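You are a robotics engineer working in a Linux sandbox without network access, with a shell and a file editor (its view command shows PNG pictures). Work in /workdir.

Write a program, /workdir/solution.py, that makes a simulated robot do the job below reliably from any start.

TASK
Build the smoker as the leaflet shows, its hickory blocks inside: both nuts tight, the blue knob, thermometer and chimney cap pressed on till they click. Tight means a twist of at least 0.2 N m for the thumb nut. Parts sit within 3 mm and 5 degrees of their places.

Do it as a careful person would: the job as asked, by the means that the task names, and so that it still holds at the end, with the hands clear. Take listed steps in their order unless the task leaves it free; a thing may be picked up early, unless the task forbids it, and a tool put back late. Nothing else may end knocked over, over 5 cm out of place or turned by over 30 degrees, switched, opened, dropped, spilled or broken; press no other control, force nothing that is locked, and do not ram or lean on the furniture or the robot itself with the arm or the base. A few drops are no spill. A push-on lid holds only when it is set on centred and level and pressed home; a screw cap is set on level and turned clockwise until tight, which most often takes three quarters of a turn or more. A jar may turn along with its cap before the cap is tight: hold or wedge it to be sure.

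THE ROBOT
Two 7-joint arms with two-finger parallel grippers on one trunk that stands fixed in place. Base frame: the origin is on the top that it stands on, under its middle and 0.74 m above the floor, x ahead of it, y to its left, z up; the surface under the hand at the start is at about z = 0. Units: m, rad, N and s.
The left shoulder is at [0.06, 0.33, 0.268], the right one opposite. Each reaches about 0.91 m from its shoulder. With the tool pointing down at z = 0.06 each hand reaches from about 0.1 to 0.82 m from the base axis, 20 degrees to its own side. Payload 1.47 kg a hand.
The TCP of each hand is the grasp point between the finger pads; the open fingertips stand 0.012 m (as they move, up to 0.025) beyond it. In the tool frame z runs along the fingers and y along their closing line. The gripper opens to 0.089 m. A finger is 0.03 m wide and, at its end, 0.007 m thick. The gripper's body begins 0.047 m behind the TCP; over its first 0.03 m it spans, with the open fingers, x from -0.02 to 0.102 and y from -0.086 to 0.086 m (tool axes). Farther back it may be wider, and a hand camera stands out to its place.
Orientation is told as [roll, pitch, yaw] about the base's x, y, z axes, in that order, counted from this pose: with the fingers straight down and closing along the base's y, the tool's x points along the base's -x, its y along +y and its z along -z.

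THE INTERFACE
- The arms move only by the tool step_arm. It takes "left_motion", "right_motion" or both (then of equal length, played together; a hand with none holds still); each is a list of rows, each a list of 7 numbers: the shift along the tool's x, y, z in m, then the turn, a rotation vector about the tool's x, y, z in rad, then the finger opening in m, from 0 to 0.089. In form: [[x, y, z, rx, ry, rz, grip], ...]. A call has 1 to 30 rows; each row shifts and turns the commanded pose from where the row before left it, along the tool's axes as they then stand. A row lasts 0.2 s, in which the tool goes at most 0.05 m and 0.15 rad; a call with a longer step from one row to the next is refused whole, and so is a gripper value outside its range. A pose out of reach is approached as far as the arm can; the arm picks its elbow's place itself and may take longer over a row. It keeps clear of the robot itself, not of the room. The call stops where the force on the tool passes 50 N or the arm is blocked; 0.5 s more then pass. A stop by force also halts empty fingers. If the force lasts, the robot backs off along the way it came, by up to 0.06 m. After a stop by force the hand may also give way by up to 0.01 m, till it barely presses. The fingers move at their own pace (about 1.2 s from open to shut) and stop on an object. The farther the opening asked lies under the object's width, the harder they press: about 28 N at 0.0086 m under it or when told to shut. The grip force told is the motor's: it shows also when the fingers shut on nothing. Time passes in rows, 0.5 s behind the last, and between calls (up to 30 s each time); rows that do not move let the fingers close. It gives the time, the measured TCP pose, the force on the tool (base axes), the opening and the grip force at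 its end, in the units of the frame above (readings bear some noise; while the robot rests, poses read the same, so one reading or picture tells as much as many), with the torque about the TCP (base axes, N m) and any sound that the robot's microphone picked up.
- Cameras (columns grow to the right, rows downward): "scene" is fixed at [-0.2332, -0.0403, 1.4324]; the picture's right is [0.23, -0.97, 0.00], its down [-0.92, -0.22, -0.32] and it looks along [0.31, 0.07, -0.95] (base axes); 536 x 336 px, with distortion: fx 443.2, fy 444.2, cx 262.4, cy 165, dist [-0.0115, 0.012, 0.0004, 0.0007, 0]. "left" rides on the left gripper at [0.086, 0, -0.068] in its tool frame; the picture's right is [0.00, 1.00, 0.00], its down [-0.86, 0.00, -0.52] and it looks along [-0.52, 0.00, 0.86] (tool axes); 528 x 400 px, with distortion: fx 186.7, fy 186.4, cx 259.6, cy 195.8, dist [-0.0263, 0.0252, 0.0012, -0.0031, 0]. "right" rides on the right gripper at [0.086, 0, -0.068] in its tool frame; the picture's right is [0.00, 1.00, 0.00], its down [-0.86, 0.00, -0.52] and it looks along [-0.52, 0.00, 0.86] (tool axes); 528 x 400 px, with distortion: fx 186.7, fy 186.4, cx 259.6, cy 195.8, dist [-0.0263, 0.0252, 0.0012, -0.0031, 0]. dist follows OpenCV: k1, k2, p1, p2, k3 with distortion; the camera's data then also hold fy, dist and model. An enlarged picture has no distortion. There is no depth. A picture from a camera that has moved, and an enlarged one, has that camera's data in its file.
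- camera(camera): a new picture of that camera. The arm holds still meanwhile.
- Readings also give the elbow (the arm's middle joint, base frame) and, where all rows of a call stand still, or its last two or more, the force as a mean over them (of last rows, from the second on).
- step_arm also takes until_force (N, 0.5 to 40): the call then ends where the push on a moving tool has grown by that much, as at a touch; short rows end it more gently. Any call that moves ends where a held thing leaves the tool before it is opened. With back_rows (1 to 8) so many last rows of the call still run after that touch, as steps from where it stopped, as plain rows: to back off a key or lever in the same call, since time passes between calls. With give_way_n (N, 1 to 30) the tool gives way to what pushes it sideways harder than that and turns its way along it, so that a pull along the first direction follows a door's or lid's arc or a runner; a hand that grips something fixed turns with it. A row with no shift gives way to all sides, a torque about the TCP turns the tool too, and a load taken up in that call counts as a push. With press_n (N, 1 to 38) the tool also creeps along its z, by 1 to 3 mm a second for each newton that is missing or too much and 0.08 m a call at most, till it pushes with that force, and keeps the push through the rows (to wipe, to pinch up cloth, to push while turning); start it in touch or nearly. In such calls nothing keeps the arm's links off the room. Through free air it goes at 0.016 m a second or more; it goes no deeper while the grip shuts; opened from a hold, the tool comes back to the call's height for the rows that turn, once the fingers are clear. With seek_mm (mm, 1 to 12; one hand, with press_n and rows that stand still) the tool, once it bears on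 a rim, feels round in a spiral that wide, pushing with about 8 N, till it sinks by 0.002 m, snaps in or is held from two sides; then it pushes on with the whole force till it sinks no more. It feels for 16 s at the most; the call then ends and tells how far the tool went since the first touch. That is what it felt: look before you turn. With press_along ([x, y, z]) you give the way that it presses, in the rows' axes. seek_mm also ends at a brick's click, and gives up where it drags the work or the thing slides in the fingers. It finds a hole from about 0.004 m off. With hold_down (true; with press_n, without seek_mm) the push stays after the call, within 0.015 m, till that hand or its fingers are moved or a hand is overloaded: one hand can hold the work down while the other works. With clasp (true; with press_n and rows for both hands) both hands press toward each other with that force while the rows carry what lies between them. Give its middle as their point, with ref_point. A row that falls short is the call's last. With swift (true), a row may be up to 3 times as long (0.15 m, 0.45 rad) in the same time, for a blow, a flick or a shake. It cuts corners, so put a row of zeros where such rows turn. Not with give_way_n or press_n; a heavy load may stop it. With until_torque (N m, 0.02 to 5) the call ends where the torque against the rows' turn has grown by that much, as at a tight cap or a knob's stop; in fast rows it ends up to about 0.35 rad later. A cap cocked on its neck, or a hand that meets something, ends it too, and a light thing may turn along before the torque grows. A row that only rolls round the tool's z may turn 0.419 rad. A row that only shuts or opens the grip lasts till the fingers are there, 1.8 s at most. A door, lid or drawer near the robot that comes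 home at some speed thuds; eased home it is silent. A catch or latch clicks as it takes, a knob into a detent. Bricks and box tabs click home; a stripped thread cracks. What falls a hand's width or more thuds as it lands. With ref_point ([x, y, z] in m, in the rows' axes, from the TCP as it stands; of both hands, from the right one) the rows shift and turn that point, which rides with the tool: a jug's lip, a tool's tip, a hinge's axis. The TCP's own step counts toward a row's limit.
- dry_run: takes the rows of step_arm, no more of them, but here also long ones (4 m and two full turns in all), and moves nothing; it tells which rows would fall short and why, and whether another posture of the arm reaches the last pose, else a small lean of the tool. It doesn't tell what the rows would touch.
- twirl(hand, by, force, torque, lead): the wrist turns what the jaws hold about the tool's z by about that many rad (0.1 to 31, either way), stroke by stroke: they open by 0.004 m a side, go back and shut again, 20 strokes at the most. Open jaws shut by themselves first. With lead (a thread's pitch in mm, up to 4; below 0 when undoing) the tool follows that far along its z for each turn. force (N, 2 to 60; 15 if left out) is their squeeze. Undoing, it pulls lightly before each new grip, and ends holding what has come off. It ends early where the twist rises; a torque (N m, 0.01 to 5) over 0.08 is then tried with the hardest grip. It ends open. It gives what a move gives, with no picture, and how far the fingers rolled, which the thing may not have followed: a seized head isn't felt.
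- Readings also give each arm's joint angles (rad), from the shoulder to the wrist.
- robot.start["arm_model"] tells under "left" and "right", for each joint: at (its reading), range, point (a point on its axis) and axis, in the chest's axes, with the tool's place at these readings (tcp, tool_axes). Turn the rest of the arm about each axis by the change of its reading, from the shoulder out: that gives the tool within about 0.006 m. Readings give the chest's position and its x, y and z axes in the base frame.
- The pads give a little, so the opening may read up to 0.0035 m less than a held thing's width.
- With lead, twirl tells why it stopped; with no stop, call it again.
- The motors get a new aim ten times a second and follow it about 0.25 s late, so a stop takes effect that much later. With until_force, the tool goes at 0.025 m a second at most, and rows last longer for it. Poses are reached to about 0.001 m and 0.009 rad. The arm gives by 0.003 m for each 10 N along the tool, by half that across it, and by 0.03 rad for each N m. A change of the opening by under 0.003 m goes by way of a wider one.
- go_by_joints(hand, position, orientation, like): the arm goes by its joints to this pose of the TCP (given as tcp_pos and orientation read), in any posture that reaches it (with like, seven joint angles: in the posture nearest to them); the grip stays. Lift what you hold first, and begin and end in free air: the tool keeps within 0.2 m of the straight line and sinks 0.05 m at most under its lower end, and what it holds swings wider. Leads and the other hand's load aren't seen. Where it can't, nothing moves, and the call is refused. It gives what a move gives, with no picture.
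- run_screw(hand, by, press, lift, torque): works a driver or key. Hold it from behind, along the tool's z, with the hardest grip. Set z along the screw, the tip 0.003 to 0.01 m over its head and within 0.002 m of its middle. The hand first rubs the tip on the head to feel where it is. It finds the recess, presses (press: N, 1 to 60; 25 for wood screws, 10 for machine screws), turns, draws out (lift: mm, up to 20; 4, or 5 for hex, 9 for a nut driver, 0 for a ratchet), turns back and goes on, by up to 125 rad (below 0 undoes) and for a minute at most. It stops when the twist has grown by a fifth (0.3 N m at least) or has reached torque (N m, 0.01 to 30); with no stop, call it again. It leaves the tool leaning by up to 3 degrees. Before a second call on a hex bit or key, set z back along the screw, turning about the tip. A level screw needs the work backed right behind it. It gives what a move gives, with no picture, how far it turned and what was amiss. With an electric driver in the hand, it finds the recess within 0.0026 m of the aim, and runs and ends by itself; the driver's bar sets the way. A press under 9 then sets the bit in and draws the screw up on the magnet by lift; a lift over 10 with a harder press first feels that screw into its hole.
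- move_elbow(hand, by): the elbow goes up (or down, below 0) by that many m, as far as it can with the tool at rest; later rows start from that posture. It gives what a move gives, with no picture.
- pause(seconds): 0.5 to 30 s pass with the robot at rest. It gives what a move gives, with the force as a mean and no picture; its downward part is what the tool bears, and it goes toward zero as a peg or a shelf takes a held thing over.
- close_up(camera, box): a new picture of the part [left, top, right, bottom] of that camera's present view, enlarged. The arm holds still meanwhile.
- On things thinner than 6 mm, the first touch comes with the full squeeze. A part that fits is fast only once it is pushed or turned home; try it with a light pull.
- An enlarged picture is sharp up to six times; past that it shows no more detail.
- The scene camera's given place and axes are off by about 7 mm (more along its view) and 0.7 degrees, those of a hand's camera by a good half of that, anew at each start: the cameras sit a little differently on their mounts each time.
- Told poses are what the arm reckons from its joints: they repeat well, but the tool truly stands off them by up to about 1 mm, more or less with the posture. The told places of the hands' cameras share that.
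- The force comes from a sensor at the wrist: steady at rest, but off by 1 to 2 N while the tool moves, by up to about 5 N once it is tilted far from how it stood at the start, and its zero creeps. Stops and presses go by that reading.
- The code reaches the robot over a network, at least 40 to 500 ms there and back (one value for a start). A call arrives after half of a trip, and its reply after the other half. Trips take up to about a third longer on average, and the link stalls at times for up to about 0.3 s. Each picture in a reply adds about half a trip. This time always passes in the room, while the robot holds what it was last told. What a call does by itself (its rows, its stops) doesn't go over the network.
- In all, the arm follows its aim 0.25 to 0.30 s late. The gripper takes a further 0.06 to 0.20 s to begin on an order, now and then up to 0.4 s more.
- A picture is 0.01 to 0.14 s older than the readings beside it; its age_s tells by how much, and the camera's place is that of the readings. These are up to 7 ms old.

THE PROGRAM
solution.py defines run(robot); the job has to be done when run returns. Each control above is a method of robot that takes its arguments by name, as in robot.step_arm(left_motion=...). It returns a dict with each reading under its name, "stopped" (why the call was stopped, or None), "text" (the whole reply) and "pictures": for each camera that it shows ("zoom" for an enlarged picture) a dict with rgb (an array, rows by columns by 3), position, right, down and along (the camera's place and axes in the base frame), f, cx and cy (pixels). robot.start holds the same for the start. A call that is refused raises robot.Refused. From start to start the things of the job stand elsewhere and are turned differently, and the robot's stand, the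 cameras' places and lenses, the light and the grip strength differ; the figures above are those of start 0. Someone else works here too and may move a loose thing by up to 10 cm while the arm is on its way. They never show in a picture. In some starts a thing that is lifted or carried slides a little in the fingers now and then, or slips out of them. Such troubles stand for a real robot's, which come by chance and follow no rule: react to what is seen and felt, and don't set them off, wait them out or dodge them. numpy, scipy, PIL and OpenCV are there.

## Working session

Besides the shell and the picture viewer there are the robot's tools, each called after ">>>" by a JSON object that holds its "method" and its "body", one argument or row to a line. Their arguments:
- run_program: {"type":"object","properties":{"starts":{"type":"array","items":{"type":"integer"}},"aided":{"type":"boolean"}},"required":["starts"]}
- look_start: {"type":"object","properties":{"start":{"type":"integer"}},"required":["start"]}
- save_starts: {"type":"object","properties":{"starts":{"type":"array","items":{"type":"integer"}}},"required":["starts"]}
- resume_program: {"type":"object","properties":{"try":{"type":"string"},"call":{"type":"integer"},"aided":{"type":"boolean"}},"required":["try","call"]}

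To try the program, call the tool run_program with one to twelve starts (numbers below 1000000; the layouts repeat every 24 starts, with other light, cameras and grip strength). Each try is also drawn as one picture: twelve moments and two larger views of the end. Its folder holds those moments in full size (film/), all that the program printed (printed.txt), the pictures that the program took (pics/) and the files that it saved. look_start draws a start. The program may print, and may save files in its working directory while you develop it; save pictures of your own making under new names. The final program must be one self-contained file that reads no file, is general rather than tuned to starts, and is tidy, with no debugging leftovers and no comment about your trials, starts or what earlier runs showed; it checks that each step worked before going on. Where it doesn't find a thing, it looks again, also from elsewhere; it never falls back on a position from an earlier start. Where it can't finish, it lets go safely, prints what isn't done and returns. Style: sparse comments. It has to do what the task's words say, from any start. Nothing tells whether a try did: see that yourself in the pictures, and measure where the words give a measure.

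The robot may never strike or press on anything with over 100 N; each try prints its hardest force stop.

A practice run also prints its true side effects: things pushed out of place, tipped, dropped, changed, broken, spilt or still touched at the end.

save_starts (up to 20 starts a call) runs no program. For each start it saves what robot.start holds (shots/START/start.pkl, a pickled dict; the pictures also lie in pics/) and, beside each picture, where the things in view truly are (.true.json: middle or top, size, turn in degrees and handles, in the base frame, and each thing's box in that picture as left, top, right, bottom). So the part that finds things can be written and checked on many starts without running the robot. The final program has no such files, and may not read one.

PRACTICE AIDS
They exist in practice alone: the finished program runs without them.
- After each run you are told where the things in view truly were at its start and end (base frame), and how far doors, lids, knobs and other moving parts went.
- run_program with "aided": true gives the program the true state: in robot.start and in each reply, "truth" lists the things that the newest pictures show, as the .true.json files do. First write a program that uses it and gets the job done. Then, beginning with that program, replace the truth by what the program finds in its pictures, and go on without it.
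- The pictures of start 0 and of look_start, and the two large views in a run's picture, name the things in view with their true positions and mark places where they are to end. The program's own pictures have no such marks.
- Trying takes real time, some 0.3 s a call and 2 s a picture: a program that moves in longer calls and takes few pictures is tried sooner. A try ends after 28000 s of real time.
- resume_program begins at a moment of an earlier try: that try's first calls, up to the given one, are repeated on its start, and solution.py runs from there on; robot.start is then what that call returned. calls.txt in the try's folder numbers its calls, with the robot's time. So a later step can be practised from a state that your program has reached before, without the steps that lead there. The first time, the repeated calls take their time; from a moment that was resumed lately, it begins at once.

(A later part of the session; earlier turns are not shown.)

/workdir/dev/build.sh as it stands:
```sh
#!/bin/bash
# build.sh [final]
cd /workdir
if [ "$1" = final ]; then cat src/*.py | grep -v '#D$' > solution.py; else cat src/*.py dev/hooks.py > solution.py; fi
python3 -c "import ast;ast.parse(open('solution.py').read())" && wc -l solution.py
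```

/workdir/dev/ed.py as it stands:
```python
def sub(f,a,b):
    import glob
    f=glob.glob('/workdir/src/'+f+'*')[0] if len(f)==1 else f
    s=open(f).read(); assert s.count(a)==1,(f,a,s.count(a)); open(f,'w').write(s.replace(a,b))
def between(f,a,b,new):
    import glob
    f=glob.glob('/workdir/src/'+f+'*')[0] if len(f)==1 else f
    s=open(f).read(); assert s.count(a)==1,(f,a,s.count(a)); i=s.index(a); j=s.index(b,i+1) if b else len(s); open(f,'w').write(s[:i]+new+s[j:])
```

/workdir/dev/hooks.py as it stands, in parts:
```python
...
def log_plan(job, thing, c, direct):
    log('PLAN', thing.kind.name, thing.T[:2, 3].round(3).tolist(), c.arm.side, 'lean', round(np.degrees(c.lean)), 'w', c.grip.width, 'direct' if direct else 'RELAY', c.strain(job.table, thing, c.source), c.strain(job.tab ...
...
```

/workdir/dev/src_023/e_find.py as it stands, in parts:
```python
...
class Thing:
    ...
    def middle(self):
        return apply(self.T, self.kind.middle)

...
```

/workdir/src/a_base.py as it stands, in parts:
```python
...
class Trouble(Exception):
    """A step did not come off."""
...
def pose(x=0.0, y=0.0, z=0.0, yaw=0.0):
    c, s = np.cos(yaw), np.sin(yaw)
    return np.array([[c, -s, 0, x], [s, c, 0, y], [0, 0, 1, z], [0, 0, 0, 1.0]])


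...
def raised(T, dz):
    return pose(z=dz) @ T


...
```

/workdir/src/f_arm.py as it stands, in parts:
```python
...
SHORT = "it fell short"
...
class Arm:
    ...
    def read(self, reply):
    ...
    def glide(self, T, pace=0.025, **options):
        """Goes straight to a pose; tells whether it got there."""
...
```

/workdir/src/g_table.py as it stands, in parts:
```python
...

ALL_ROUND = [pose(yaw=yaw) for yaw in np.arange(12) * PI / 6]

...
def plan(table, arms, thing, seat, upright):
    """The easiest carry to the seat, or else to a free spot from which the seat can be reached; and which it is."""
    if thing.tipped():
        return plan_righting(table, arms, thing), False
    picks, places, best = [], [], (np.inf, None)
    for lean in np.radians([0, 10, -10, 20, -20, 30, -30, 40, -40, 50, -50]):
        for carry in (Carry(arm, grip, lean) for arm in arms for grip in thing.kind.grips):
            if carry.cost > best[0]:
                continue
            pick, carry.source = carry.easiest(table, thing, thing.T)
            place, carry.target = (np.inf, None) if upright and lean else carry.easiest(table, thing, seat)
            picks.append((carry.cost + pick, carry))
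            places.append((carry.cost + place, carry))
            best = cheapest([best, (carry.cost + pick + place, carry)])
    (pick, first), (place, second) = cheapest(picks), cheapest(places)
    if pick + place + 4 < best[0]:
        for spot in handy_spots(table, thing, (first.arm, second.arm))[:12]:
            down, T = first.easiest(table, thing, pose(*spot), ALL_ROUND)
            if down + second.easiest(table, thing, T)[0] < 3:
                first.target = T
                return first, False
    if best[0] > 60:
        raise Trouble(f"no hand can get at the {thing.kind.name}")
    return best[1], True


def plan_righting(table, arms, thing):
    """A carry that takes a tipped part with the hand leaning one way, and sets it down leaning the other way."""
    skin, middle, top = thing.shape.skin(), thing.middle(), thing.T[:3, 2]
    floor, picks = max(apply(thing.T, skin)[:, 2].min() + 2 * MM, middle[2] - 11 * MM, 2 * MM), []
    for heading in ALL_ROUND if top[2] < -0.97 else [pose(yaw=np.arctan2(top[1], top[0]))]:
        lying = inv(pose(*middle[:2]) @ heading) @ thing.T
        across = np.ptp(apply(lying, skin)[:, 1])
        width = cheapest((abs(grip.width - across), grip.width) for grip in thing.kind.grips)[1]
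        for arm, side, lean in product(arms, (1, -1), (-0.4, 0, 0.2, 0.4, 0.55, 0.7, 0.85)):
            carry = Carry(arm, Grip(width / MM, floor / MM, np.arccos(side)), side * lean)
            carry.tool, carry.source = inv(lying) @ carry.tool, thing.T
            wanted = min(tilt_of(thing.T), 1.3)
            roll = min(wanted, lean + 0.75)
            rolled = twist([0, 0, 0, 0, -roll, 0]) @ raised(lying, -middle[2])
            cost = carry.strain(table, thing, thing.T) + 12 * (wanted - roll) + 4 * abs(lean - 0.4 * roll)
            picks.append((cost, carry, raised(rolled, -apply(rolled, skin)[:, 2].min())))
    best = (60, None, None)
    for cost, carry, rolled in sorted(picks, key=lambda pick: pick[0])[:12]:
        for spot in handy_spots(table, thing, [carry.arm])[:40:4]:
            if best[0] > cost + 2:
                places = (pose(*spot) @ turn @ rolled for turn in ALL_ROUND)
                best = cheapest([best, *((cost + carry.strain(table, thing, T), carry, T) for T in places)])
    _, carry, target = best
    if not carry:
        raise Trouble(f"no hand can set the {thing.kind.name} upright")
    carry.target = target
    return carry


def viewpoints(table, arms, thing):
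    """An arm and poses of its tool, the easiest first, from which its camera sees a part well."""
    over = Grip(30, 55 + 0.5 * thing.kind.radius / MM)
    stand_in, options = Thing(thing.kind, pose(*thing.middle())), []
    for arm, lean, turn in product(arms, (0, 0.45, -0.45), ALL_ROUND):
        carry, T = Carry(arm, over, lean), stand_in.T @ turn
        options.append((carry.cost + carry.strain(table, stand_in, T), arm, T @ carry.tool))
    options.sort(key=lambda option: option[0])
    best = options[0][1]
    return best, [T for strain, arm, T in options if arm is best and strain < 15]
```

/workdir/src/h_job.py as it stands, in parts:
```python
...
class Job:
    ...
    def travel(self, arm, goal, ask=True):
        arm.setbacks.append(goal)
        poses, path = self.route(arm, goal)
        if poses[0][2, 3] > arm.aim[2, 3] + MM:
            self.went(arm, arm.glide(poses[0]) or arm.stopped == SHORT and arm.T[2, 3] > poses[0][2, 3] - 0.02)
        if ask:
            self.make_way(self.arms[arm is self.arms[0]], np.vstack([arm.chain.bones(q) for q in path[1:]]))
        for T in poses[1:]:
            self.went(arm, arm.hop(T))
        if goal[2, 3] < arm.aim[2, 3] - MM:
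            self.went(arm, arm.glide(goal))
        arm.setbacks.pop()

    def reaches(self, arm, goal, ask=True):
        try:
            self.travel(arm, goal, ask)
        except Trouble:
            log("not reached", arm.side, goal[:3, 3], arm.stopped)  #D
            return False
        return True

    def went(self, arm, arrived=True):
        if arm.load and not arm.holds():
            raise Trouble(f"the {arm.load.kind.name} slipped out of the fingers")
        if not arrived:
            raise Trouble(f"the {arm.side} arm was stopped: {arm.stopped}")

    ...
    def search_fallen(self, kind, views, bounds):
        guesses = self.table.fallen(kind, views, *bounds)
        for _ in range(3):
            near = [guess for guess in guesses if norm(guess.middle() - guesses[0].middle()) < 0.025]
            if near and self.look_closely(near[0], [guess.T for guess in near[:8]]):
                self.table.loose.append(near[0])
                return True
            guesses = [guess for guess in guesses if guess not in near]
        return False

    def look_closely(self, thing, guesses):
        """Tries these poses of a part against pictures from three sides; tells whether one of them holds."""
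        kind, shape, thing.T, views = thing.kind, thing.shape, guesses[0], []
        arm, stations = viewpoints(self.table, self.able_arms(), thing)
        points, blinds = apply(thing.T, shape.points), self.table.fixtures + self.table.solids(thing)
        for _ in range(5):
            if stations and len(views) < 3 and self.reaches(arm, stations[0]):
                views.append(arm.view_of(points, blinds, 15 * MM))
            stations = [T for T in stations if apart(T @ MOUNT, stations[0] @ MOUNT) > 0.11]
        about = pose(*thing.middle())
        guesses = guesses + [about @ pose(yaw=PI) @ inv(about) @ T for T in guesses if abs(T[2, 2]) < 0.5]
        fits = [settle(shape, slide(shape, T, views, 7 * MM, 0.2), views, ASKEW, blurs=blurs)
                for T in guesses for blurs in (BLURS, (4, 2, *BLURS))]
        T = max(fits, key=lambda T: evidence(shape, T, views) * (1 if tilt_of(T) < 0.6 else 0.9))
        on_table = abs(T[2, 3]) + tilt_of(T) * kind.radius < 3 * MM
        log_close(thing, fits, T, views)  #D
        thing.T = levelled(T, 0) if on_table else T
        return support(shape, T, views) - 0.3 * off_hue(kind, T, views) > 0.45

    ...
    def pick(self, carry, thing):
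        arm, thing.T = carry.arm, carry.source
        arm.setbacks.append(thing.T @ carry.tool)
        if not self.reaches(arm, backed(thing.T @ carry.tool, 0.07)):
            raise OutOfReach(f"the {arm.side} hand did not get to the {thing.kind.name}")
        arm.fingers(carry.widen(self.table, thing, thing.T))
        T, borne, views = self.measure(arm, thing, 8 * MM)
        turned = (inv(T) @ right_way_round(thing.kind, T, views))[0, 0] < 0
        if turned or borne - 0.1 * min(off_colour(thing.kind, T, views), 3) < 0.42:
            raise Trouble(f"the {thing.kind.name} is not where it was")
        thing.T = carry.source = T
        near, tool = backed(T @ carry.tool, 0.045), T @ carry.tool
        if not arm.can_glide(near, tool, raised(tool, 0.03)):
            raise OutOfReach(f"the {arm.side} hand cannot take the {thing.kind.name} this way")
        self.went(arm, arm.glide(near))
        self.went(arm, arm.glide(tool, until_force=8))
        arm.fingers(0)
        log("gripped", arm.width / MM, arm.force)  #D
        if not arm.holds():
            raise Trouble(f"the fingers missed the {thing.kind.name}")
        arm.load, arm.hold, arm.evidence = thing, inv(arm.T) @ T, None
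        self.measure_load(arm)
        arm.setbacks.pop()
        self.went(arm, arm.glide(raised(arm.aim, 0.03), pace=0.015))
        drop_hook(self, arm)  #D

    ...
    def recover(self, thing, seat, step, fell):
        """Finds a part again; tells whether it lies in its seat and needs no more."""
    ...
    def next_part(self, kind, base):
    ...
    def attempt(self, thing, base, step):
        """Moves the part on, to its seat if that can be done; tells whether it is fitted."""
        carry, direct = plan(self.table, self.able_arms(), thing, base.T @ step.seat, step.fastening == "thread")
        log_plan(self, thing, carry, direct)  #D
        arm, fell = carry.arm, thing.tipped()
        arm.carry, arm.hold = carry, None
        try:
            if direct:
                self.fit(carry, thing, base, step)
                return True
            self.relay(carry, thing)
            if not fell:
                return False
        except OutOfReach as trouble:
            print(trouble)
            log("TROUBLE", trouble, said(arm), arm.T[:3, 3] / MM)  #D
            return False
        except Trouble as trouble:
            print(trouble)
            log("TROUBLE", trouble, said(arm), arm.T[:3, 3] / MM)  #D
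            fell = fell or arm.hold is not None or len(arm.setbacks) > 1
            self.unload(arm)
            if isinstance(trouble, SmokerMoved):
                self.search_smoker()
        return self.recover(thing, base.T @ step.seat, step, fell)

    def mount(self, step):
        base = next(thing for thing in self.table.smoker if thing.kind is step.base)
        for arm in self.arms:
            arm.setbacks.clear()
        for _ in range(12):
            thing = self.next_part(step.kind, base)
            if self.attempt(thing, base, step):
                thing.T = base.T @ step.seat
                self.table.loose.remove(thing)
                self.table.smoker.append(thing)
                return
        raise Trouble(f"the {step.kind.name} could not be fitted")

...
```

View /tmp/o.png

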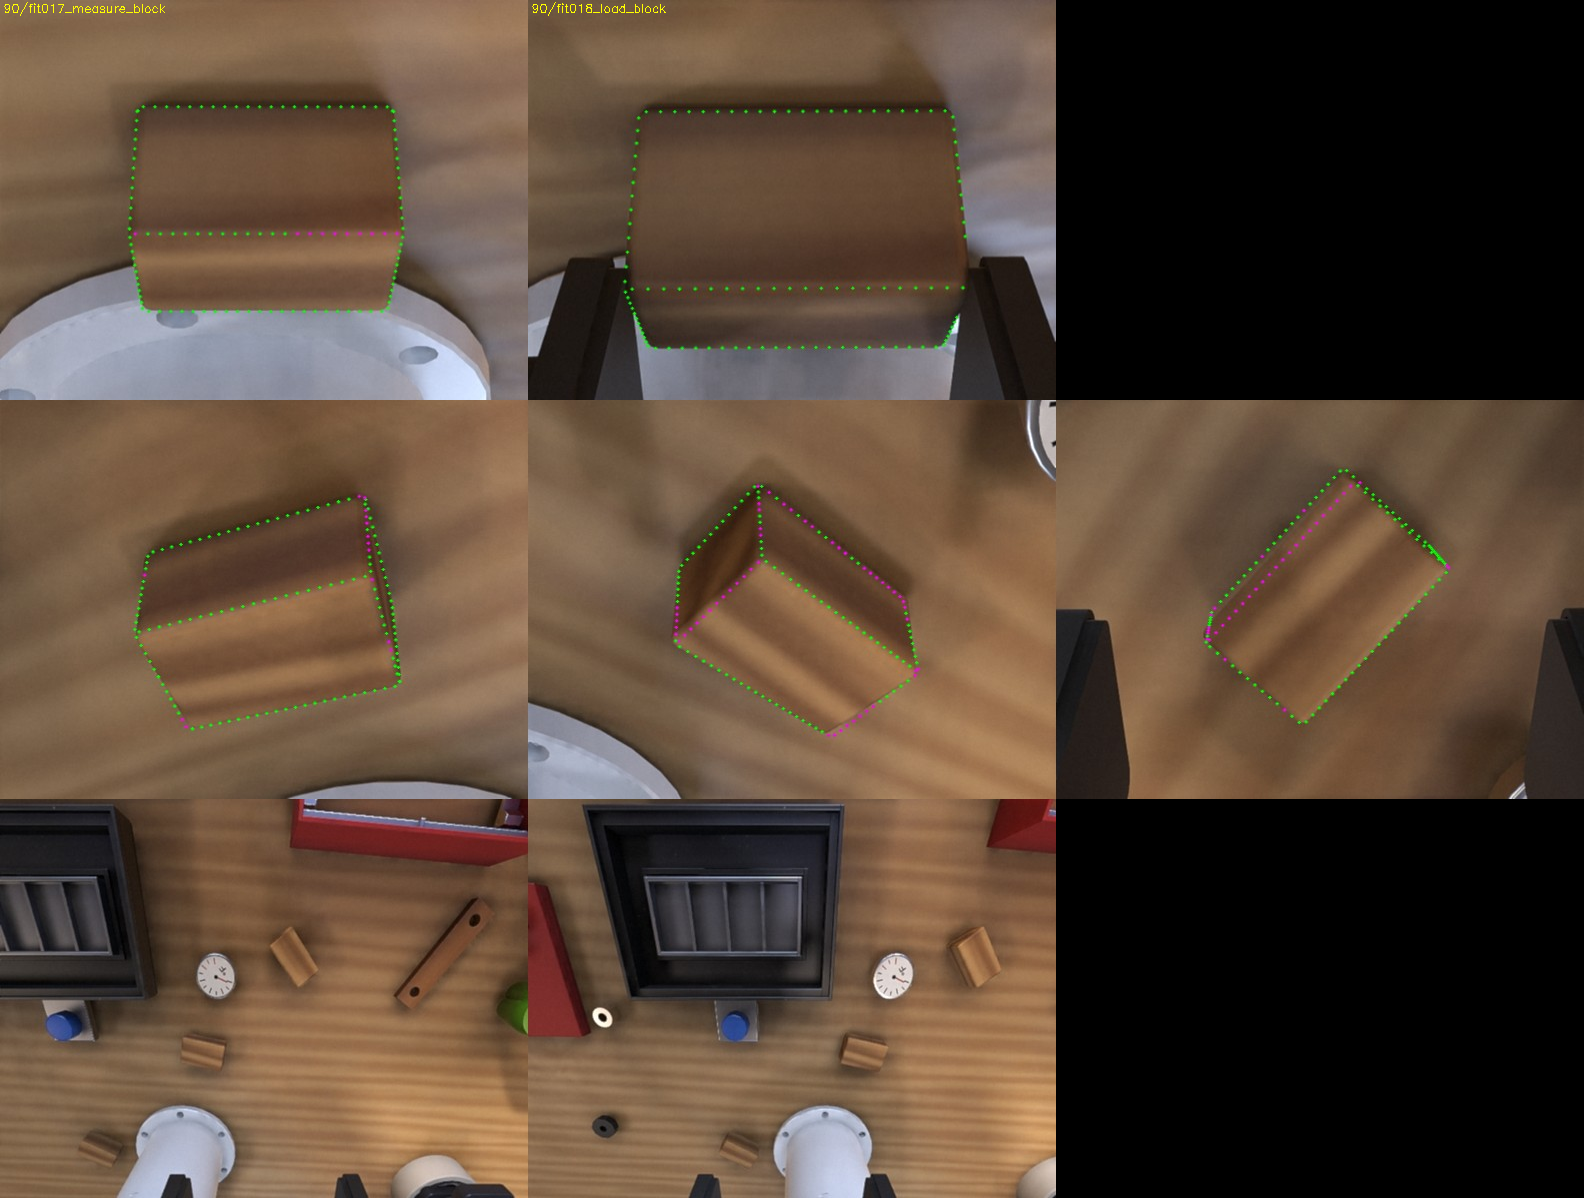

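```bash
cd /workdir && dev/lc 023_start90 390 416 200; grep -h "measure_lid" runs/023_start*/log.txt | cut -c1-150; python3 - <<'E'
exec(open('dev/ed.py').read())
sub('h','''            self.went(arm, arm.glide(poses[0]) or arm.stopped == SHORT and arm.T[2, 3] > poses[0][2, 3] - 0.02)
''','''            self.rise(arm, poses[0])
''')
sub('h','''    def reaches(self, arm, goal, ask=True):
''','''    def rise(self, arm, T, pace=0.025):
        self.went(arm, arm.glide(T, pace) or arm.stopped == SHORT and arm.T[2, 3] > T[2, 3] - 0.02)

    def reaches(self, arm, goal, ask=True):
''')
sub('h','''        self.went(arm, arm.glide(raised(arm.aim, 0.03), pace=0.015))
''','''        self.rise(arm, raised(arm.aim, 0.03), 0.015)
''')
sub('h','''            if near and self.look_closely(near[0], [guess.T for guess in near[:8]]):
''','''            if near and self.look_closely(near[0], [guess.T for guess in near[:8]], views):
''')
sub('h','''    def look_closely(self, thing, guesses):
''','''    def look_closely(self, thing, guesses, distant=()):
''')
sub('h','''        about = pose(*thing.middle())
''','''        views, about = views or distant, pose(*thing.middle())
''')
sub('g','''product(arms, (0, 0.45, -0.45), ALL_ROUND)''','''product(arms, (0, 0.45, -0.45, -0.7), ALL_ROUND)''')
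sub('h','''            thing = self.next_part(step.kind, base)
            if self.attempt(thing, base, step):
''','''            thing = self.next_part(step.kind, base)
            if self.attempt(thing, base, step):
''')
sub('h','''        log_plan(self, thing, carry, direct)  #D
''','''        if not carry:
            print(f"no hand can get at the {thing.kind.name} as it seems to lie")
            return self.recover(thing, base.T @ step.seat, step, True)
        log_plan(self, thing, carry, direct)  #D
''')
sub('g','''    if best[0] > 60:
        raise Trouble(f"no hand can get at the {thing.kind.name}")
    return best[1], True
''','''    return best[1], True
''')
sub('g','''    picks, places, best = [], [], (np.inf, None)
''','''    picks, places, best = [], [], (TOO_HARD, None)
''')
sub('g','''    best = (60, None, None)
''','''    best = (TOO_HARD, None, None)
''')
sub('g','''    if not carry:
        raise Trouble(f"no hand can set the {thing.kind.name} upright")
    carry.target = target
''','''    if carry:
        carry.target = target
''')
sub('g','''ALL_ROUND = [''','''TOO_HARD = 60
ALL_ROUND = [''')
E
python3 dev/undef.py; dev/build.sh
```

```text
== 023_start90
[390 621 1010] fit078_smoker_body [0.13 0.05 0. 0. 0. 0.42] sup 0.668 0.722 [ 309.6 424.5 -1574.1]
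[393 626 1017] fit079_measure_lid [ 0.06 -0.16 0. 0. 0. 0.72] sup 0.69 col 0.024
[396 632 1025] gripped 78.0 [-0.8 -0.2 0.2]
[397 632 1026] fit080_load_lid [ 0.64 -0.13 -0. -0. 0. -1.2 ] sup 0.713 y 0.673
[401 637 1037] fit081_load_lid [-0. 0.07 0.45 0.92 -0. -0. ] sup 0.684 y 0.605
[402 637 1040] fit082_smoker_body [-0.03 -0.06 0. 0. 0. -0.05] sup 0.663 0.754 [ 309.5 424.5 -1574.2]
[404 644 1050] touch 5 [ 0.1 0.2 -0.9 2.5 4. 3.6] [-0.5 -0.1 -1.6] ['stopped in row 16 (left hand): F']
[405 644 1052] fit083_load_lid [-0. -0.01 0.8 1.26 -0. 0. ] sup 0.586 y 0.595
[408 648 1058] fit084_measure_lid [ 0.1 0.7 0. 0. 0. -8.6] sup 0.47 col 0.01
[408 648 1058] TROUBLE the lid may not lie right [] [309.6 424.7 211.3]
[415 660 1080] CLOSE close085_lid [310. 424.1 134.7] tilt 0.213 sup 0.622 hue 0.005 3 [(0, 296), (0, 296), (0, 298), (0, 295), (2, -2), (0, 295), (1, -32), (3, 44)]
[415 660 1080] STEP 11
[415 660 1082] PLAN spacer [0.228, 0.557] left lean 0 w 0.018 direct 0.736 2.182
[279 455 731]   fit064_measure_lid [ 0.07 -0.55  0.    0.    0.   -1.2 ] sup 0.775 col 0.003
[294 478 772]   fit069_measure_lid [ 0.23  0.6   0.    0.    0.   -1.42] sup 0.633 col 0.005
[305 633 1035]   fit070_measure_lid [0.12 0.4  0.   0.   0.   0.52] sup 0.611 col 0.009
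[320 662 1087]   fit075_measure_lid [-1.2  -0.01  0.    0.    0.    1.83] sup 0.632 col 0.001
[393 626 1017]   fit079_measure_lid [ 0.06 -0.16  0.    0.    0.    0.72] sup 0.69 col 0.024
[408 648 1058]   fit084_measure_lid [ 0.1  0.7  0.   0.   0.  -8.6] sup 0.47 col 0.01
[270 466 779]   fit064_measure_lid [ 0.4 -0.9  0.   0.   0.   2.2] sup 0.672 col 0.01
[285 490 828]   fit069_measure_lid [ 0.2  0.9  0.   0.   0.  -3.4] sup 0.582 col 0.004
[282 511 884]   fit065_measure_lid [ 0.79  0.08  0.    0.    0.   -1.49] sup 0.762 col 0.006
[298 538 941]   fit070_measure_lid [ 0.23  0.79  0.    0.    0.   -0.26] sup 0.683 col 0.002
[273 488 781]   fit064_measure_lid [-0.72  0.9   0.    0.    0.   -0.34] sup 0.729 col 0.004
[288 512 833]   fit069_measure_lid [ 0.1  -0.33  0.    0.    0.    0.66] sup 0.614 col 0.004
[259 410 716]   fit062_measure_lid [-0.29  0.12  0.    0.    0.    0.13] sup 0.653 col 0.003
[274 429 747]   fit067_measure_lid [  0.2   0.1   0.    0.    0.  -10.5] sup 0.561 col 0.026
unused set()
attrs never read {'__getattr__'}
attrs never set {'LOW', 'CELL', 'HIGH'}
long lines []
1858 solution.py
```

>>> {"method": "run_program", "body": {
  "starts": [102,85,114,79,83,87,98,88]
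}}

```text
start 102: the program ran to its end; ended at 1572 s after 773 calls; force stops 0; side effects: none; picture: runs/026_start102/film.png
truly, at the start (base frame, m): smoker firebox middle [0.294, 0.317, 0.024], turned -88.0 degrees; wood pan middle [0.434, 0.234, 0.009], turned -87.0 degrees; hickory block middle [0.218, 0.188, 0.014], turned -98.0 degrees; hickory block middle [0.144, 0.278, 0.014], turned 168.0 degrees; hickory block middle [0.536, 0.06, 0.014], turned 28.0 degrees; hickory block middle [0.133, 0.132, 0.014], turned 11.0 degrees; smoker body middle [0.429, 0.024, 0.035], turned -91.0 degrees; drip pan middle [0.513, 0.225, 0.015], turned -90.0 degrees; half grate middle [0.418, 0.67, 0.012], turned -92.0 degrees; half grate middle [0.394, 0.529, 0.012], turned 138.0 degrees; smoker lid middle [0.128, 0.611, 0.033], turned -170.0 degrees; handle spacer middle [0.434, 0.342, 0.01], turned -134.0 degrees; handle spacer middle [0.499, 0.605, 0.01], turned 82.0 degrees; wooden handle bar middle [0.241, 0.068, 0.006], turned -103.0 degrees; thumb nut middle [0.092, 0.218, 0.008], turned 142.0 degrees; thumb nut middle [0.523, 0.399, 0.008], turned 144.0 degrees
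truly, at the end (base frame, m): smoker firebox middle [0.294, 0.317, 0.024], turned -88.0 degrees; wood pan middle [0.316, 0.319, 0.023], turned -88.0 degrees; hickory block middle [0.316, 0.365, 0.032], turned -89.0 degrees; hickory block middle [0.317, 0.304, 0.032], turned -88.0 degrees; hickory block middle [0.318, 0.274, 0.032], turned -88.0 degrees; smoker body middle [0.315, 0.319, 0.075], turned -88.0 degrees; drip pan middle [0.316, 0.319, 0.073], turned -89.0 degrees; half grate middle [0.316, 0.276, 0.102], turned -88.0 degrees; half grate middle [0.315, 0.361, 0.102], turned 92.0 degrees; smoker lid middle [0.316, 0.319, 0.136], turned -88.0 degrees; handle spacer middle [0.314, 0.354, 0.132], turned -132.0 degrees; handle spacer middle [0.317, 0.284, 0.132], turned 39.0 degrees; wooden handle bar middle [0.316, 0.319, 0.148], turned -88.0 degrees; chimney pipe middle [0.091, 0.414, 0.028], turned -29.0 degrees; thumb nut middle [0.091, 0.218, 0.008], turned 142.0 degrees; thumb nut middle [0.314, 0.354, 0.161], turned 63.0 degrees
the fingers missed the knob
the right arm was stopped: it fell short
the right arm was stopped: it fell short
the right arm was stopped: it fell short
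the right arm was stopped: it fell short
no hand can get at the nut as it seems to lie
no hand can get at the nut as it seems to lie
no hand can get at the nut as it seems to lie
no hand can get at the nut as it seems to lie
no hand can get at the nut as it seems to lie
no hand can get at the nut as it seems to lie
no hand can get at the nut as it seems to lie
no hand can get at the nut as it seems to lie
Stopped: the nut could not be fitted. Not fitted: nut, thermometer, pipe, cap.

start 85: the program ran to its end; ended at 1178 s after 524 calls; force stops 0; side effects: none; picture: runs/026_start85/film.png
truly, at the start (base frame, m): smoker firebox middle [0.27, 0.028, 0.024], turned -93.0 degrees; wood pan middle [0.422, -0.055, 0.009], turned -104.0 degrees; hickory block middle [0.117, -0.165, 0.014], turned 73.0 degrees; hickory block middle [0.082, -0.085, 0.014], turned 139.0 degrees; hickory block middle [0.304, -0.25, 0.014], turned 16.0 degrees; hickory block middle [0.279, -0.174, 0.014], turned 130.0 degrees; smoker body middle [0.56, -0.338, 0.035], turned -2.0 degrees; drip pan middle [0.512, -0.047, 0.015], turned -93.0 degrees; half grate middle [0.425, 0.412, 0.012], turned 40.0 degrees; half grate middle [0.486, 0.194, 0.012], turned -175.0 degrees; smoker lid middle [0.245, 0.363, 0.033], turned 4.0 degrees; wooden handle bar middle [0.163, -0.253, 0.006], turned 157.0 degrees; chimney pipe middle [0.444, 0.085, 0.028], turned 114.0 degrees; thumb nut middle [0.298, 0.16, 0.008], turned 113.0 degrees; thumb nut middle [0.241, 0.254, 0.008], turned 65.0 degrees; chimney cap middle [0.257, -0.105, 0.015], turned -172.0 degrees
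truly, at the end (base frame, m): smoker firebox middle [0.27, 0.028, 0.024], turned -93.0 degrees; wood pan middle [0.292, 0.028, 0.023], turned -93.0 degrees; smoker body middle [0.292, 0.027, 0.075], turned 88.0 degrees; drip pan middle [0.292, 0.027, 0.073], turned -92.0 degrees; half grate middle [0.291, -0.016, 0.102], turned 87.0 degrees; half grate middle [0.293, 0.069, 0.102], turned 88.0 degrees; smoker lid middle [0.291, 0.027, 0.136], turned -92.0 degrees; handle spacer middle [0.293, 0.062, 0.132], turned -87.0 degrees; handle spacer middle [0.29, -0.008, 0.132], turned 126.0 degrees; wooden handle bar middle [0.291, 0.027, 0.148], turned 88.0 degrees; chimney pipe middle [0.324, -0.038, 0.15], turned 97.0 degrees; thumb nut middle [0.293, 0.062, 0.161], turned 13.0 degrees; thumb nut middle [0.29, -0.008, 0.161], turned 49.0 degrees; chimney cap middle [0.324, -0.038, 0.185], turned -129.0 degrees; dial thermometer middle [0.258, 0.089, 0.133], turned -36.0 degrees; air knob middle [0.204, 0.031, 0.03], turned 170.0 degrees
the lid does not sit right in the fingers
the right hand did not get to the spacer
The smoker is built.

start 114: the program ran to its end; ended at 332 s after 157 calls; force stops 0; side effects: none; picture: runs/026_start114/film.png
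truly, at the start (base frame, m): smoker firebox middle [0.288, 0.425, 0.024], turned -90.0 degrees; wood pan middle [0.429, 0.31, 0.009], turned -76.0 degrees; hickory block middle [0.067, 0.436, 0.014], turned 148.0 degrees; hickory block middle [0.279, 0.203, 0.014], turned 129.0 degrees; hickory block middle [0.53, 0.17, 0.014], turned -21.0 degrees; hickory block middle [0.153, 0.303, 0.014], turned 167.0 degrees; smoker body middle [0.411, 0.12, 0.035], turned -94.0 degrees; drip pan middle [0.513, 0.325, 0.015], turned -90.0 degrees; half grate middle [0.455, 0.767, 0.012], turned -114.0 degrees; half grate middle [0.414, 0.649, 0.012], turned -86.0 degrees; smoker lid middle [0.272, 0.674, 0.033], turned -91.0 degrees; handle spacer middle [0.228, 0.557, 0.01], turned 171.0 degrees; handle spacer middle [0.438, 0.548, 0.01], turned -160.0 degrees; wooden handle bar middle [0.279, 0.064, 0.006], turned 146.0 degrees; chimney pipe middle [0.528, 0.6, 0.028], turned 12.0 degrees; thumb nut middle [0.506, 0.529, 0.008], turned 173.0 degrees
truly, at the end (base frame, m): smoker firebox middle [0.288, 0.425, 0.024], turned -90.0 degrees; wood pan middle [0.31, 0.426, 0.023], turned 90.0 degrees; hickory block middle [0.067, 0.436, 0.014], turned 148.0 degrees; hickory block middle [0.279, 0.203, 0.014], turned 129.0 degrees; hickory block middle [0.53, 0.17, 0.014], turned -21.0 degrees; hickory block middle [0.153, 0.303, 0.014], turned 167.0 degrees; smoker body middle [0.411, 0.12, 0.035], turned -94.0 degrees; drip pan middle [0.513, 0.325, 0.015], turned -90.0 degrees; half grate middle [0.455, 0.767, 0.012], turned -114.0 degrees; half grate middle [0.414, 0.649, 0.012], turned -86.0 degrees; smoker lid middle [0.272, 0.674, 0.033], turned -91.0 degrees;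 handle spacer middle [0.228, 0.557, 0.01], turned 171.0 degrees; handle spacer middle [0.438, 0.548, 0.01], turned -160.0 degrees; chimney pipe middle [0.528, 0.6, 0.028], turned 12.0 degrees; thumb nut middle [0.506, 0.529, 0.008], turned 173.0 degrees; thumb nut middle [0.098, 0.598, 0.008], turned -7.0 degrees
the left hand cannot take the block this way
the right hand cannot take the block this way
the left hand cannot take the block this way
the right hand cannot take the block this way
the left hand cannot take the block this way
the right hand cannot take the block this way
the left hand cannot take the block this way
the right hand cannot take the block this way
the left hand cannot take the block this way
the right hand cannot take the block this way
the left hand cannot take the block this way
the right hand cannot take the block this way
Stopped: the block could not be fitted. Not fitted: block, block, block, block, body, drip pan, grate, grate, lid, spacer, spacer, bar, nut, nut, thermometer, pipe, cap.

start 79: the program ran to its end; ended at 1080 s after 513 calls; force stops 0; side effects: none; picture: runs/026_start79/film.png
truly, at the start (base frame, m): smoker firebox middle [0.288, 0.125, 0.024], turned -90.0 degrees; wood pan middle [0.421, 0.014, 0.009], turned -96.0 degrees; hickory block middle [0.181, -0.213, 0.014], turned 117.0 degrees; hickory block middle [0.278, -0.039, 0.014], turned 158.0 degrees; hickory block middle [0.188, -0.095, 0.014], turned 50.0 degrees; hickory block middle [0.295, 0.251, 0.014], turned -113.0 degrees; smoker body middle [0.498, -0.171, 0.035], turned 99.0 degrees; drip pan middle [0.505, 0.02, 0.015], turned -92.0 degrees; half grate middle [0.414, 0.485, 0.012], turned -89.0 degrees; half grate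 middle [0.431, 0.351, 0.012], turned -93.0 degrees; smoker lid middle [0.269, 0.436, 0.033], turned 93.0 degrees; handle spacer middle [0.585, 0.429, 0.01], turned -89.0 degrees; handle spacer middle [0.426, 0.138, 0.01], turned 156.0 degrees; wooden handle bar middle [0.318, -0.165, 0.006], turned 47.0 degrees; chimney pipe middle [0.478, 0.218, 0.028], turned -86.0 degrees; thumb nut middle [0.102, 0.207, 0.008], turned -68.0 degrees
truly, at the end (base frame, m): smoker firebox middle [0.288, 0.125, 0.024], turned -90.0 degrees; wood pan middle [0.31, 0.125, 0.023], turned -90.0 degrees; hickory block middle [0.311, 0.171, 0.032], turned -90.0 degrees; smoker body middle [0.309, 0.126, 0.075], turned 90.0 degrees; drip pan middle [0.309, 0.127, 0.073], turned -90.0 degrees; half grate middle [0.311, 0.083, 0.102], turned -90.0 degrees; half grate middle [0.31, 0.167, 0.102], turned -90.0 degrees; smoker lid middle [0.309, 0.126, 0.136], turned -90.0 degrees; handle spacer middle [0.309, 0.09, 0.132], turned -179.0 degrees; handle spacer middle [0.309, 0.161, 0.132], turned 157.0 degrees; wooden handle bar middle [0.309, 0.126, 0.148], turned 90.0 degrees; chimney pipe middle [0.345, 0.062, 0.15], turned -117.0 degrees; thumb nut middle [0.309, 0.091, 0.161], turned -36.0 degrees; thumb nut middle [0.309, 0.161, 0.161], turned 60.0 degrees; chimney cap middle [0.345, 0.062, 0.185], turned 150.0 degrees; dial thermometer middle [0.272, 0.186, 0.132], turned 33.0 degrees
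The smoker is built.

start 83: the program ran to its end; ended at 1172 s after 533 calls; force stops 0; side effects: none; picture: runs/026_start83/film.png
truly, at the start (base frame, m): smoker firebox middle [0.299, 0.146, 0.024], turned -91.0 degrees; wood pan middle [0.43, 0.035, 0.009], turned -90.0 degrees; hickory block middle [0.081, 0.036, 0.014], turned -76.0 degrees; hickory block middle [0.335, -0.009, 0.014], turned 166.0 degrees; hickory block middle [0.137, -0.024, 0.014], turned 133.0 degrees; hickory block middle [0.094, 0.162, 0.014], turned -160.0 degrees; smoker body middle [0.562, -0.196, 0.035], turned -171.0 degrees; drip pan middle [0.513, 0.025, 0.015], turned -90.0 degrees; half grate middle [0.508, 0.483, 0.012], turned 129.0 degrees; half grate middle [0.484, 0.341, 0.012], turned -103.0 degrees; smoker lid middle [0.261, 0.401, 0.033], turned -91.0 degrees; handle spacer middle [0.517, 0.243, 0.01], turned -18.0 degrees; wooden handle bar middle [0.304, -0.127, 0.006], turned -75.0 degrees; chimney pipe middle [0.237, -0.01, 0.028], turned -30.0 degrees; thumb nut middle [0.362, 0.372, 0.008], turned 48.0 degrees; chimney cap middle [0.445, 0.244, 0.015], turned 124.0 degrees
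truly, at the end (base frame, m): smoker firebox middle [0.299, 0.146, 0.024], turned -91.0 degrees; wood pan middle [0.321, 0.145, 0.023], turned -91.0 degrees; smoker body middle [0.32, 0.146, 0.075], turned -90.0 degrees; drip pan middle [0.321, 0.147, 0.073], turned -90.0 degrees; half grate middle [0.321, 0.104, 0.102], turned -91.0 degrees; half grate middle [0.321, 0.187, 0.102], turned 90.0 degrees; smoker lid middle [0.32, 0.145, 0.136], turned -91.0 degrees; handle spacer middle [0.32, 0.179, 0.132], turned -51.0 degrees; handle spacer middle [0.32, 0.109, 0.132], turned 68.0 degrees; wooden handle bar middle [0.32, 0.144, 0.148], turned -91.0 degrees; chimney pipe middle [0.355, 0.08, 0.15], turned -15.0 degrees; thumb nut middle [0.32, 0.11, 0.161], turned 41.0 degrees; thumb nut middle [0.321, 0.18, 0.161], turned -84.0 degrees; chimney cap middle [0.355, 0.08, 0.185], turned 123.0 degrees; dial thermometer middle [0.285, 0.205, 0.133], turned -22.0 degrees; air knob middle [0.232, 0.148, 0.03], turned 86.0 degrees
the fingers missed the knob
The smoker is built.

start 87: the program ran to its end; ended at 1317 s after 531 calls; force stops 0; side effects: none; picture: runs/026_start87/film.png
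truly, at the start (base frame, m): smoker firebox middle [0.298, -0.069, 0.024], turned -89.0 degrees; wood pan middle [0.427, -0.125, 0.009], turned -90.0 degrees; hickory block middle [0.07, -0.177, 0.014], turned -148.0 degrees; hickory block middle [0.289, -0.2, 0.014], turned -164.0 degrees; hickory block middle [0.066, -0.074, 0.014], turned 113.0 degrees; hickory block middle [0.266, -0.365, 0.014], turned 157.0 degrees; smoker body middle [0.583, -0.301, 0.035], turned 12.0 degrees; drip pan middle [0.505, -0.064, 0.015], turned -90.0 degrees; half grate middle [0.343, 0.315, 0.012], turned -77.0 degrees; half grate middle [0.492, 0.18, 0.012], turned -10.0 degrees; smoker lid middle [0.141, 0.188, 0.033], turned 3.0 degrees; handle spacer middle [0.289, 0.099, 0.01], turned -107.0 degrees; handle spacer middle [0.115, 0.017, 0.01], turned 161.0 degrees; wooden handle bar middle [0.383, -0.244, 0.006], turned 3.0 degrees; chimney pipe middle [0.385, 0.175, 0.028], turned -18.0 degrees; thumb nut middle [0.538, 0.328, 0.008], turned -56.0 degrees
truly, at the end (base frame, m): smoker firebox middle [0.298, -0.069, 0.024], turned -89.0 degrees; wood pan middle [0.321, -0.067, 0.023], turned -89.0 degrees; smoker body middle [0.319, -0.068, 0.075], turned 91.0 degrees; drip pan middle [0.32, -0.068, 0.073], turned -89.0 degrees; half grate middle [0.321, -0.11, 0.102], turned -89.0 degrees; half grate middle [0.319, -0.025, 0.102], turned 91.0 degrees; smoker lid middle [0.319, -0.068, 0.136], turned -89.0 degrees; handle spacer middle [0.318, -0.033, 0.132], turned -109.0 degrees; handle spacer middle [0.32, -0.103, 0.132], turned 159.0 degrees; wooden handle bar middle [0.319, -0.067, 0.148], turned 91.0 degrees; chimney pipe middle [0.357, -0.131, 0.15], turned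 -45.0 degrees; thumb nut middle [0.32, -0.103, 0.161], turned -173.0 degrees; thumb nut middle [0.318, -0.033, 0.161], turned -139.0 degrees; chimney cap middle [0.357, -0.131, 0.185], turned -159.0 degrees; dial thermometer middle [0.282, -0.009, 0.132], turned 116.0 degrees; air knob middle [0.232, -0.069, 0.03], turned -48.0 degrees
the grate does not go into its place
The smoker is built.

start 98: the program ran to its end; ended at 1291 s after 528 calls; force stops 0; side effects: none; picture: runs/026_start98/film.png
truly, at the start (base frame, m): smoker firebox middle [0.276, 0.104, 0.024], turned -91.0 degrees; wood pan middle [0.411, 0.046, 0.009], turned -88.0 degrees; hickory block middle [0.124, -0.187, 0.014], turned -140.0 degrees; hickory block middle [0.3, -0.222, 0.014], turned -145.0 degrees; hickory block middle [0.339, -0.111, 0.014], turned -169.0 degrees; hickory block middle [0.319, -0.028, 0.014], turned -77.0 degrees; smoker body middle [0.49, -0.196, 0.035], turned -169.0 degrees; drip pan middle [0.513, 0.024, 0.015], turned -85.0 degrees; half grate middle [0.446, 0.463, 0.012], turned -95.0 degrees; half grate middle [0.489, 0.355, 0.012], turned 93.0 degrees; smoker lid middle [0.249, 0.411, 0.033], turned -83.0 degrees; handle spacer middle [0.259, -0.039, 0.01], turned -87.0 degrees; handle spacer middle [0.374, 0.227, 0.01], turned 145.0 degrees; wooden handle bar middle [0.138, 0.047, 0.006], turned 81.0 degrees; chimney pipe middle [0.43, 0.209, 0.028], turned -32.0 degrees; thumb nut middle [0.453, 0.149, 0.008], turned 121.0 degrees
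truly, at the end (base frame, m): smoker firebox middle [0.276, 0.104, 0.024], turned -91.0 degrees; wood pan middle [0.297, 0.103, 0.023], turned -91.0 degrees; smoker body middle [0.297, 0.103, 0.075], turned -91.0 degrees; drip pan middle [0.297, 0.104, 0.073], turned -91.0 degrees; half grate middle [0.297, 0.061, 0.102], turned 89.0 degrees; half grate middle [0.299, 0.145, 0.102], turned 89.0 degrees; smoker lid middle [0.298, 0.103, 0.136], turned -90.0 degrees; handle spacer middle [0.298, 0.068, 0.132], turned -42.0 degrees; handle spacer middle [0.298, 0.138, 0.132], turned 84.0 degrees; wooden handle bar middle [0.298, 0.103, 0.148], turned 90.0 degrees; chimney pipe middle [0.334, 0.039, 0.15], turned -63.0 degrees; thumb nut middle [0.298, 0.138, 0.161], turned 123.0 degrees; thumb nut middle [0.297, 0.068, 0.161], turned -153.0 degrees; chimney cap middle [0.334, 0.039, 0.185], turned 160.0 degrees; dial thermometer middle [0.262, 0.163, 0.132], turned 35.0 degrees; air knob middle [0.21, 0.105, 0.03], turned -177.0 degrees
the left arm was stopped: it fell short
the fingers missed the grate
The smoker is built.

start 88: the program ran to its end; ended at 1121 s after 485 calls; force stops 0; side effects: none; picture: runs/026_start88/film.png
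truly, at the start (base frame, m): smoker firebox middle [0.295, 0.023, 0.024], turned -94.0 degrees; wood pan middle [0.43, -0.065, 0.009], turned -90.0 degrees; hickory block middle [0.229, -0.243, 0.014], turned 137.0 degrees; hickory block middle [0.294, -0.307, 0.014], turned -83.0 degrees; hickory block middle [0.317, -0.113, 0.014], turned -86.0 degrees; hickory block middle [0.108, 0.134, 0.014], turned 138.0 degrees; smoker body middle [0.426, -0.261, 0.035], turned -91.0 degrees; drip pan middle [0.505, -0.059, 0.015], turned -93.0 degrees; half grate middle [0.518, 0.381, 0.012], turned 93.0 degrees; half grate middle [0.452, 0.273, 0.012], turned 82.0 degrees; smoker lid middle [0.212, 0.321, 0.033], turned -89.0 degrees; handle spacer middle [0.382, 0.389, 0.01], turned 108.0 degrees; handle spacer middle [0.115, -0.017, 0.01], turned 179.0 degrees; wooden handle bar middle [0.065, -0.163, 0.006], turned -66.0 degrees; chimney pipe middle [0.443, 0.153, 0.028], turned 4.0 degrees; thumb nut middle [0.112, 0.216, 0.008], turned -158.0 degrees
truly, at the end (base frame, m): smoker firebox middle [0.295, 0.023, 0.024], turned -94.0 degrees; wood pan middle [0.316, 0.021, 0.023], turned -94.0 degrees; smoker body middle [0.316, 0.021, 0.075], turned -94.0 degrees; drip pan middle [0.317, 0.021, 0.073], turned -94.0 degrees; half grate middle [0.314, -0.022, 0.102], turned 86.0 degrees; half grate middle [0.321, 0.062, 0.102], turned 86.0 degrees; smoker lid middle [0.316, 0.021, 0.136], turned -94.0 degrees; handle spacer middle [0.313, -0.014, 0.132], turned 110.0 degrees; handle spacer middle [0.32, 0.056, 0.132], turned 174.0 degrees; wooden handle bar middle [0.317, 0.021, 0.148], turned 85.0 degrees; chimney pipe middle [0.347, -0.046, 0.15], turned -31.0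 degrees; thumb nut middle [0.314, -0.014, 0.161], turned 96.0 degrees; thumb nut middle [0.319, 0.056, 0.161], turned 128.0 degrees; chimney cap middle [0.347, -0.046, 0.185], turned -138.0 degrees; dial thermometer middle [0.285, 0.084, 0.132], turned -156.0 degrees; air knob middle [0.229, 0.028, 0.03], turned -58.0 degrees
The smoker is built.
```

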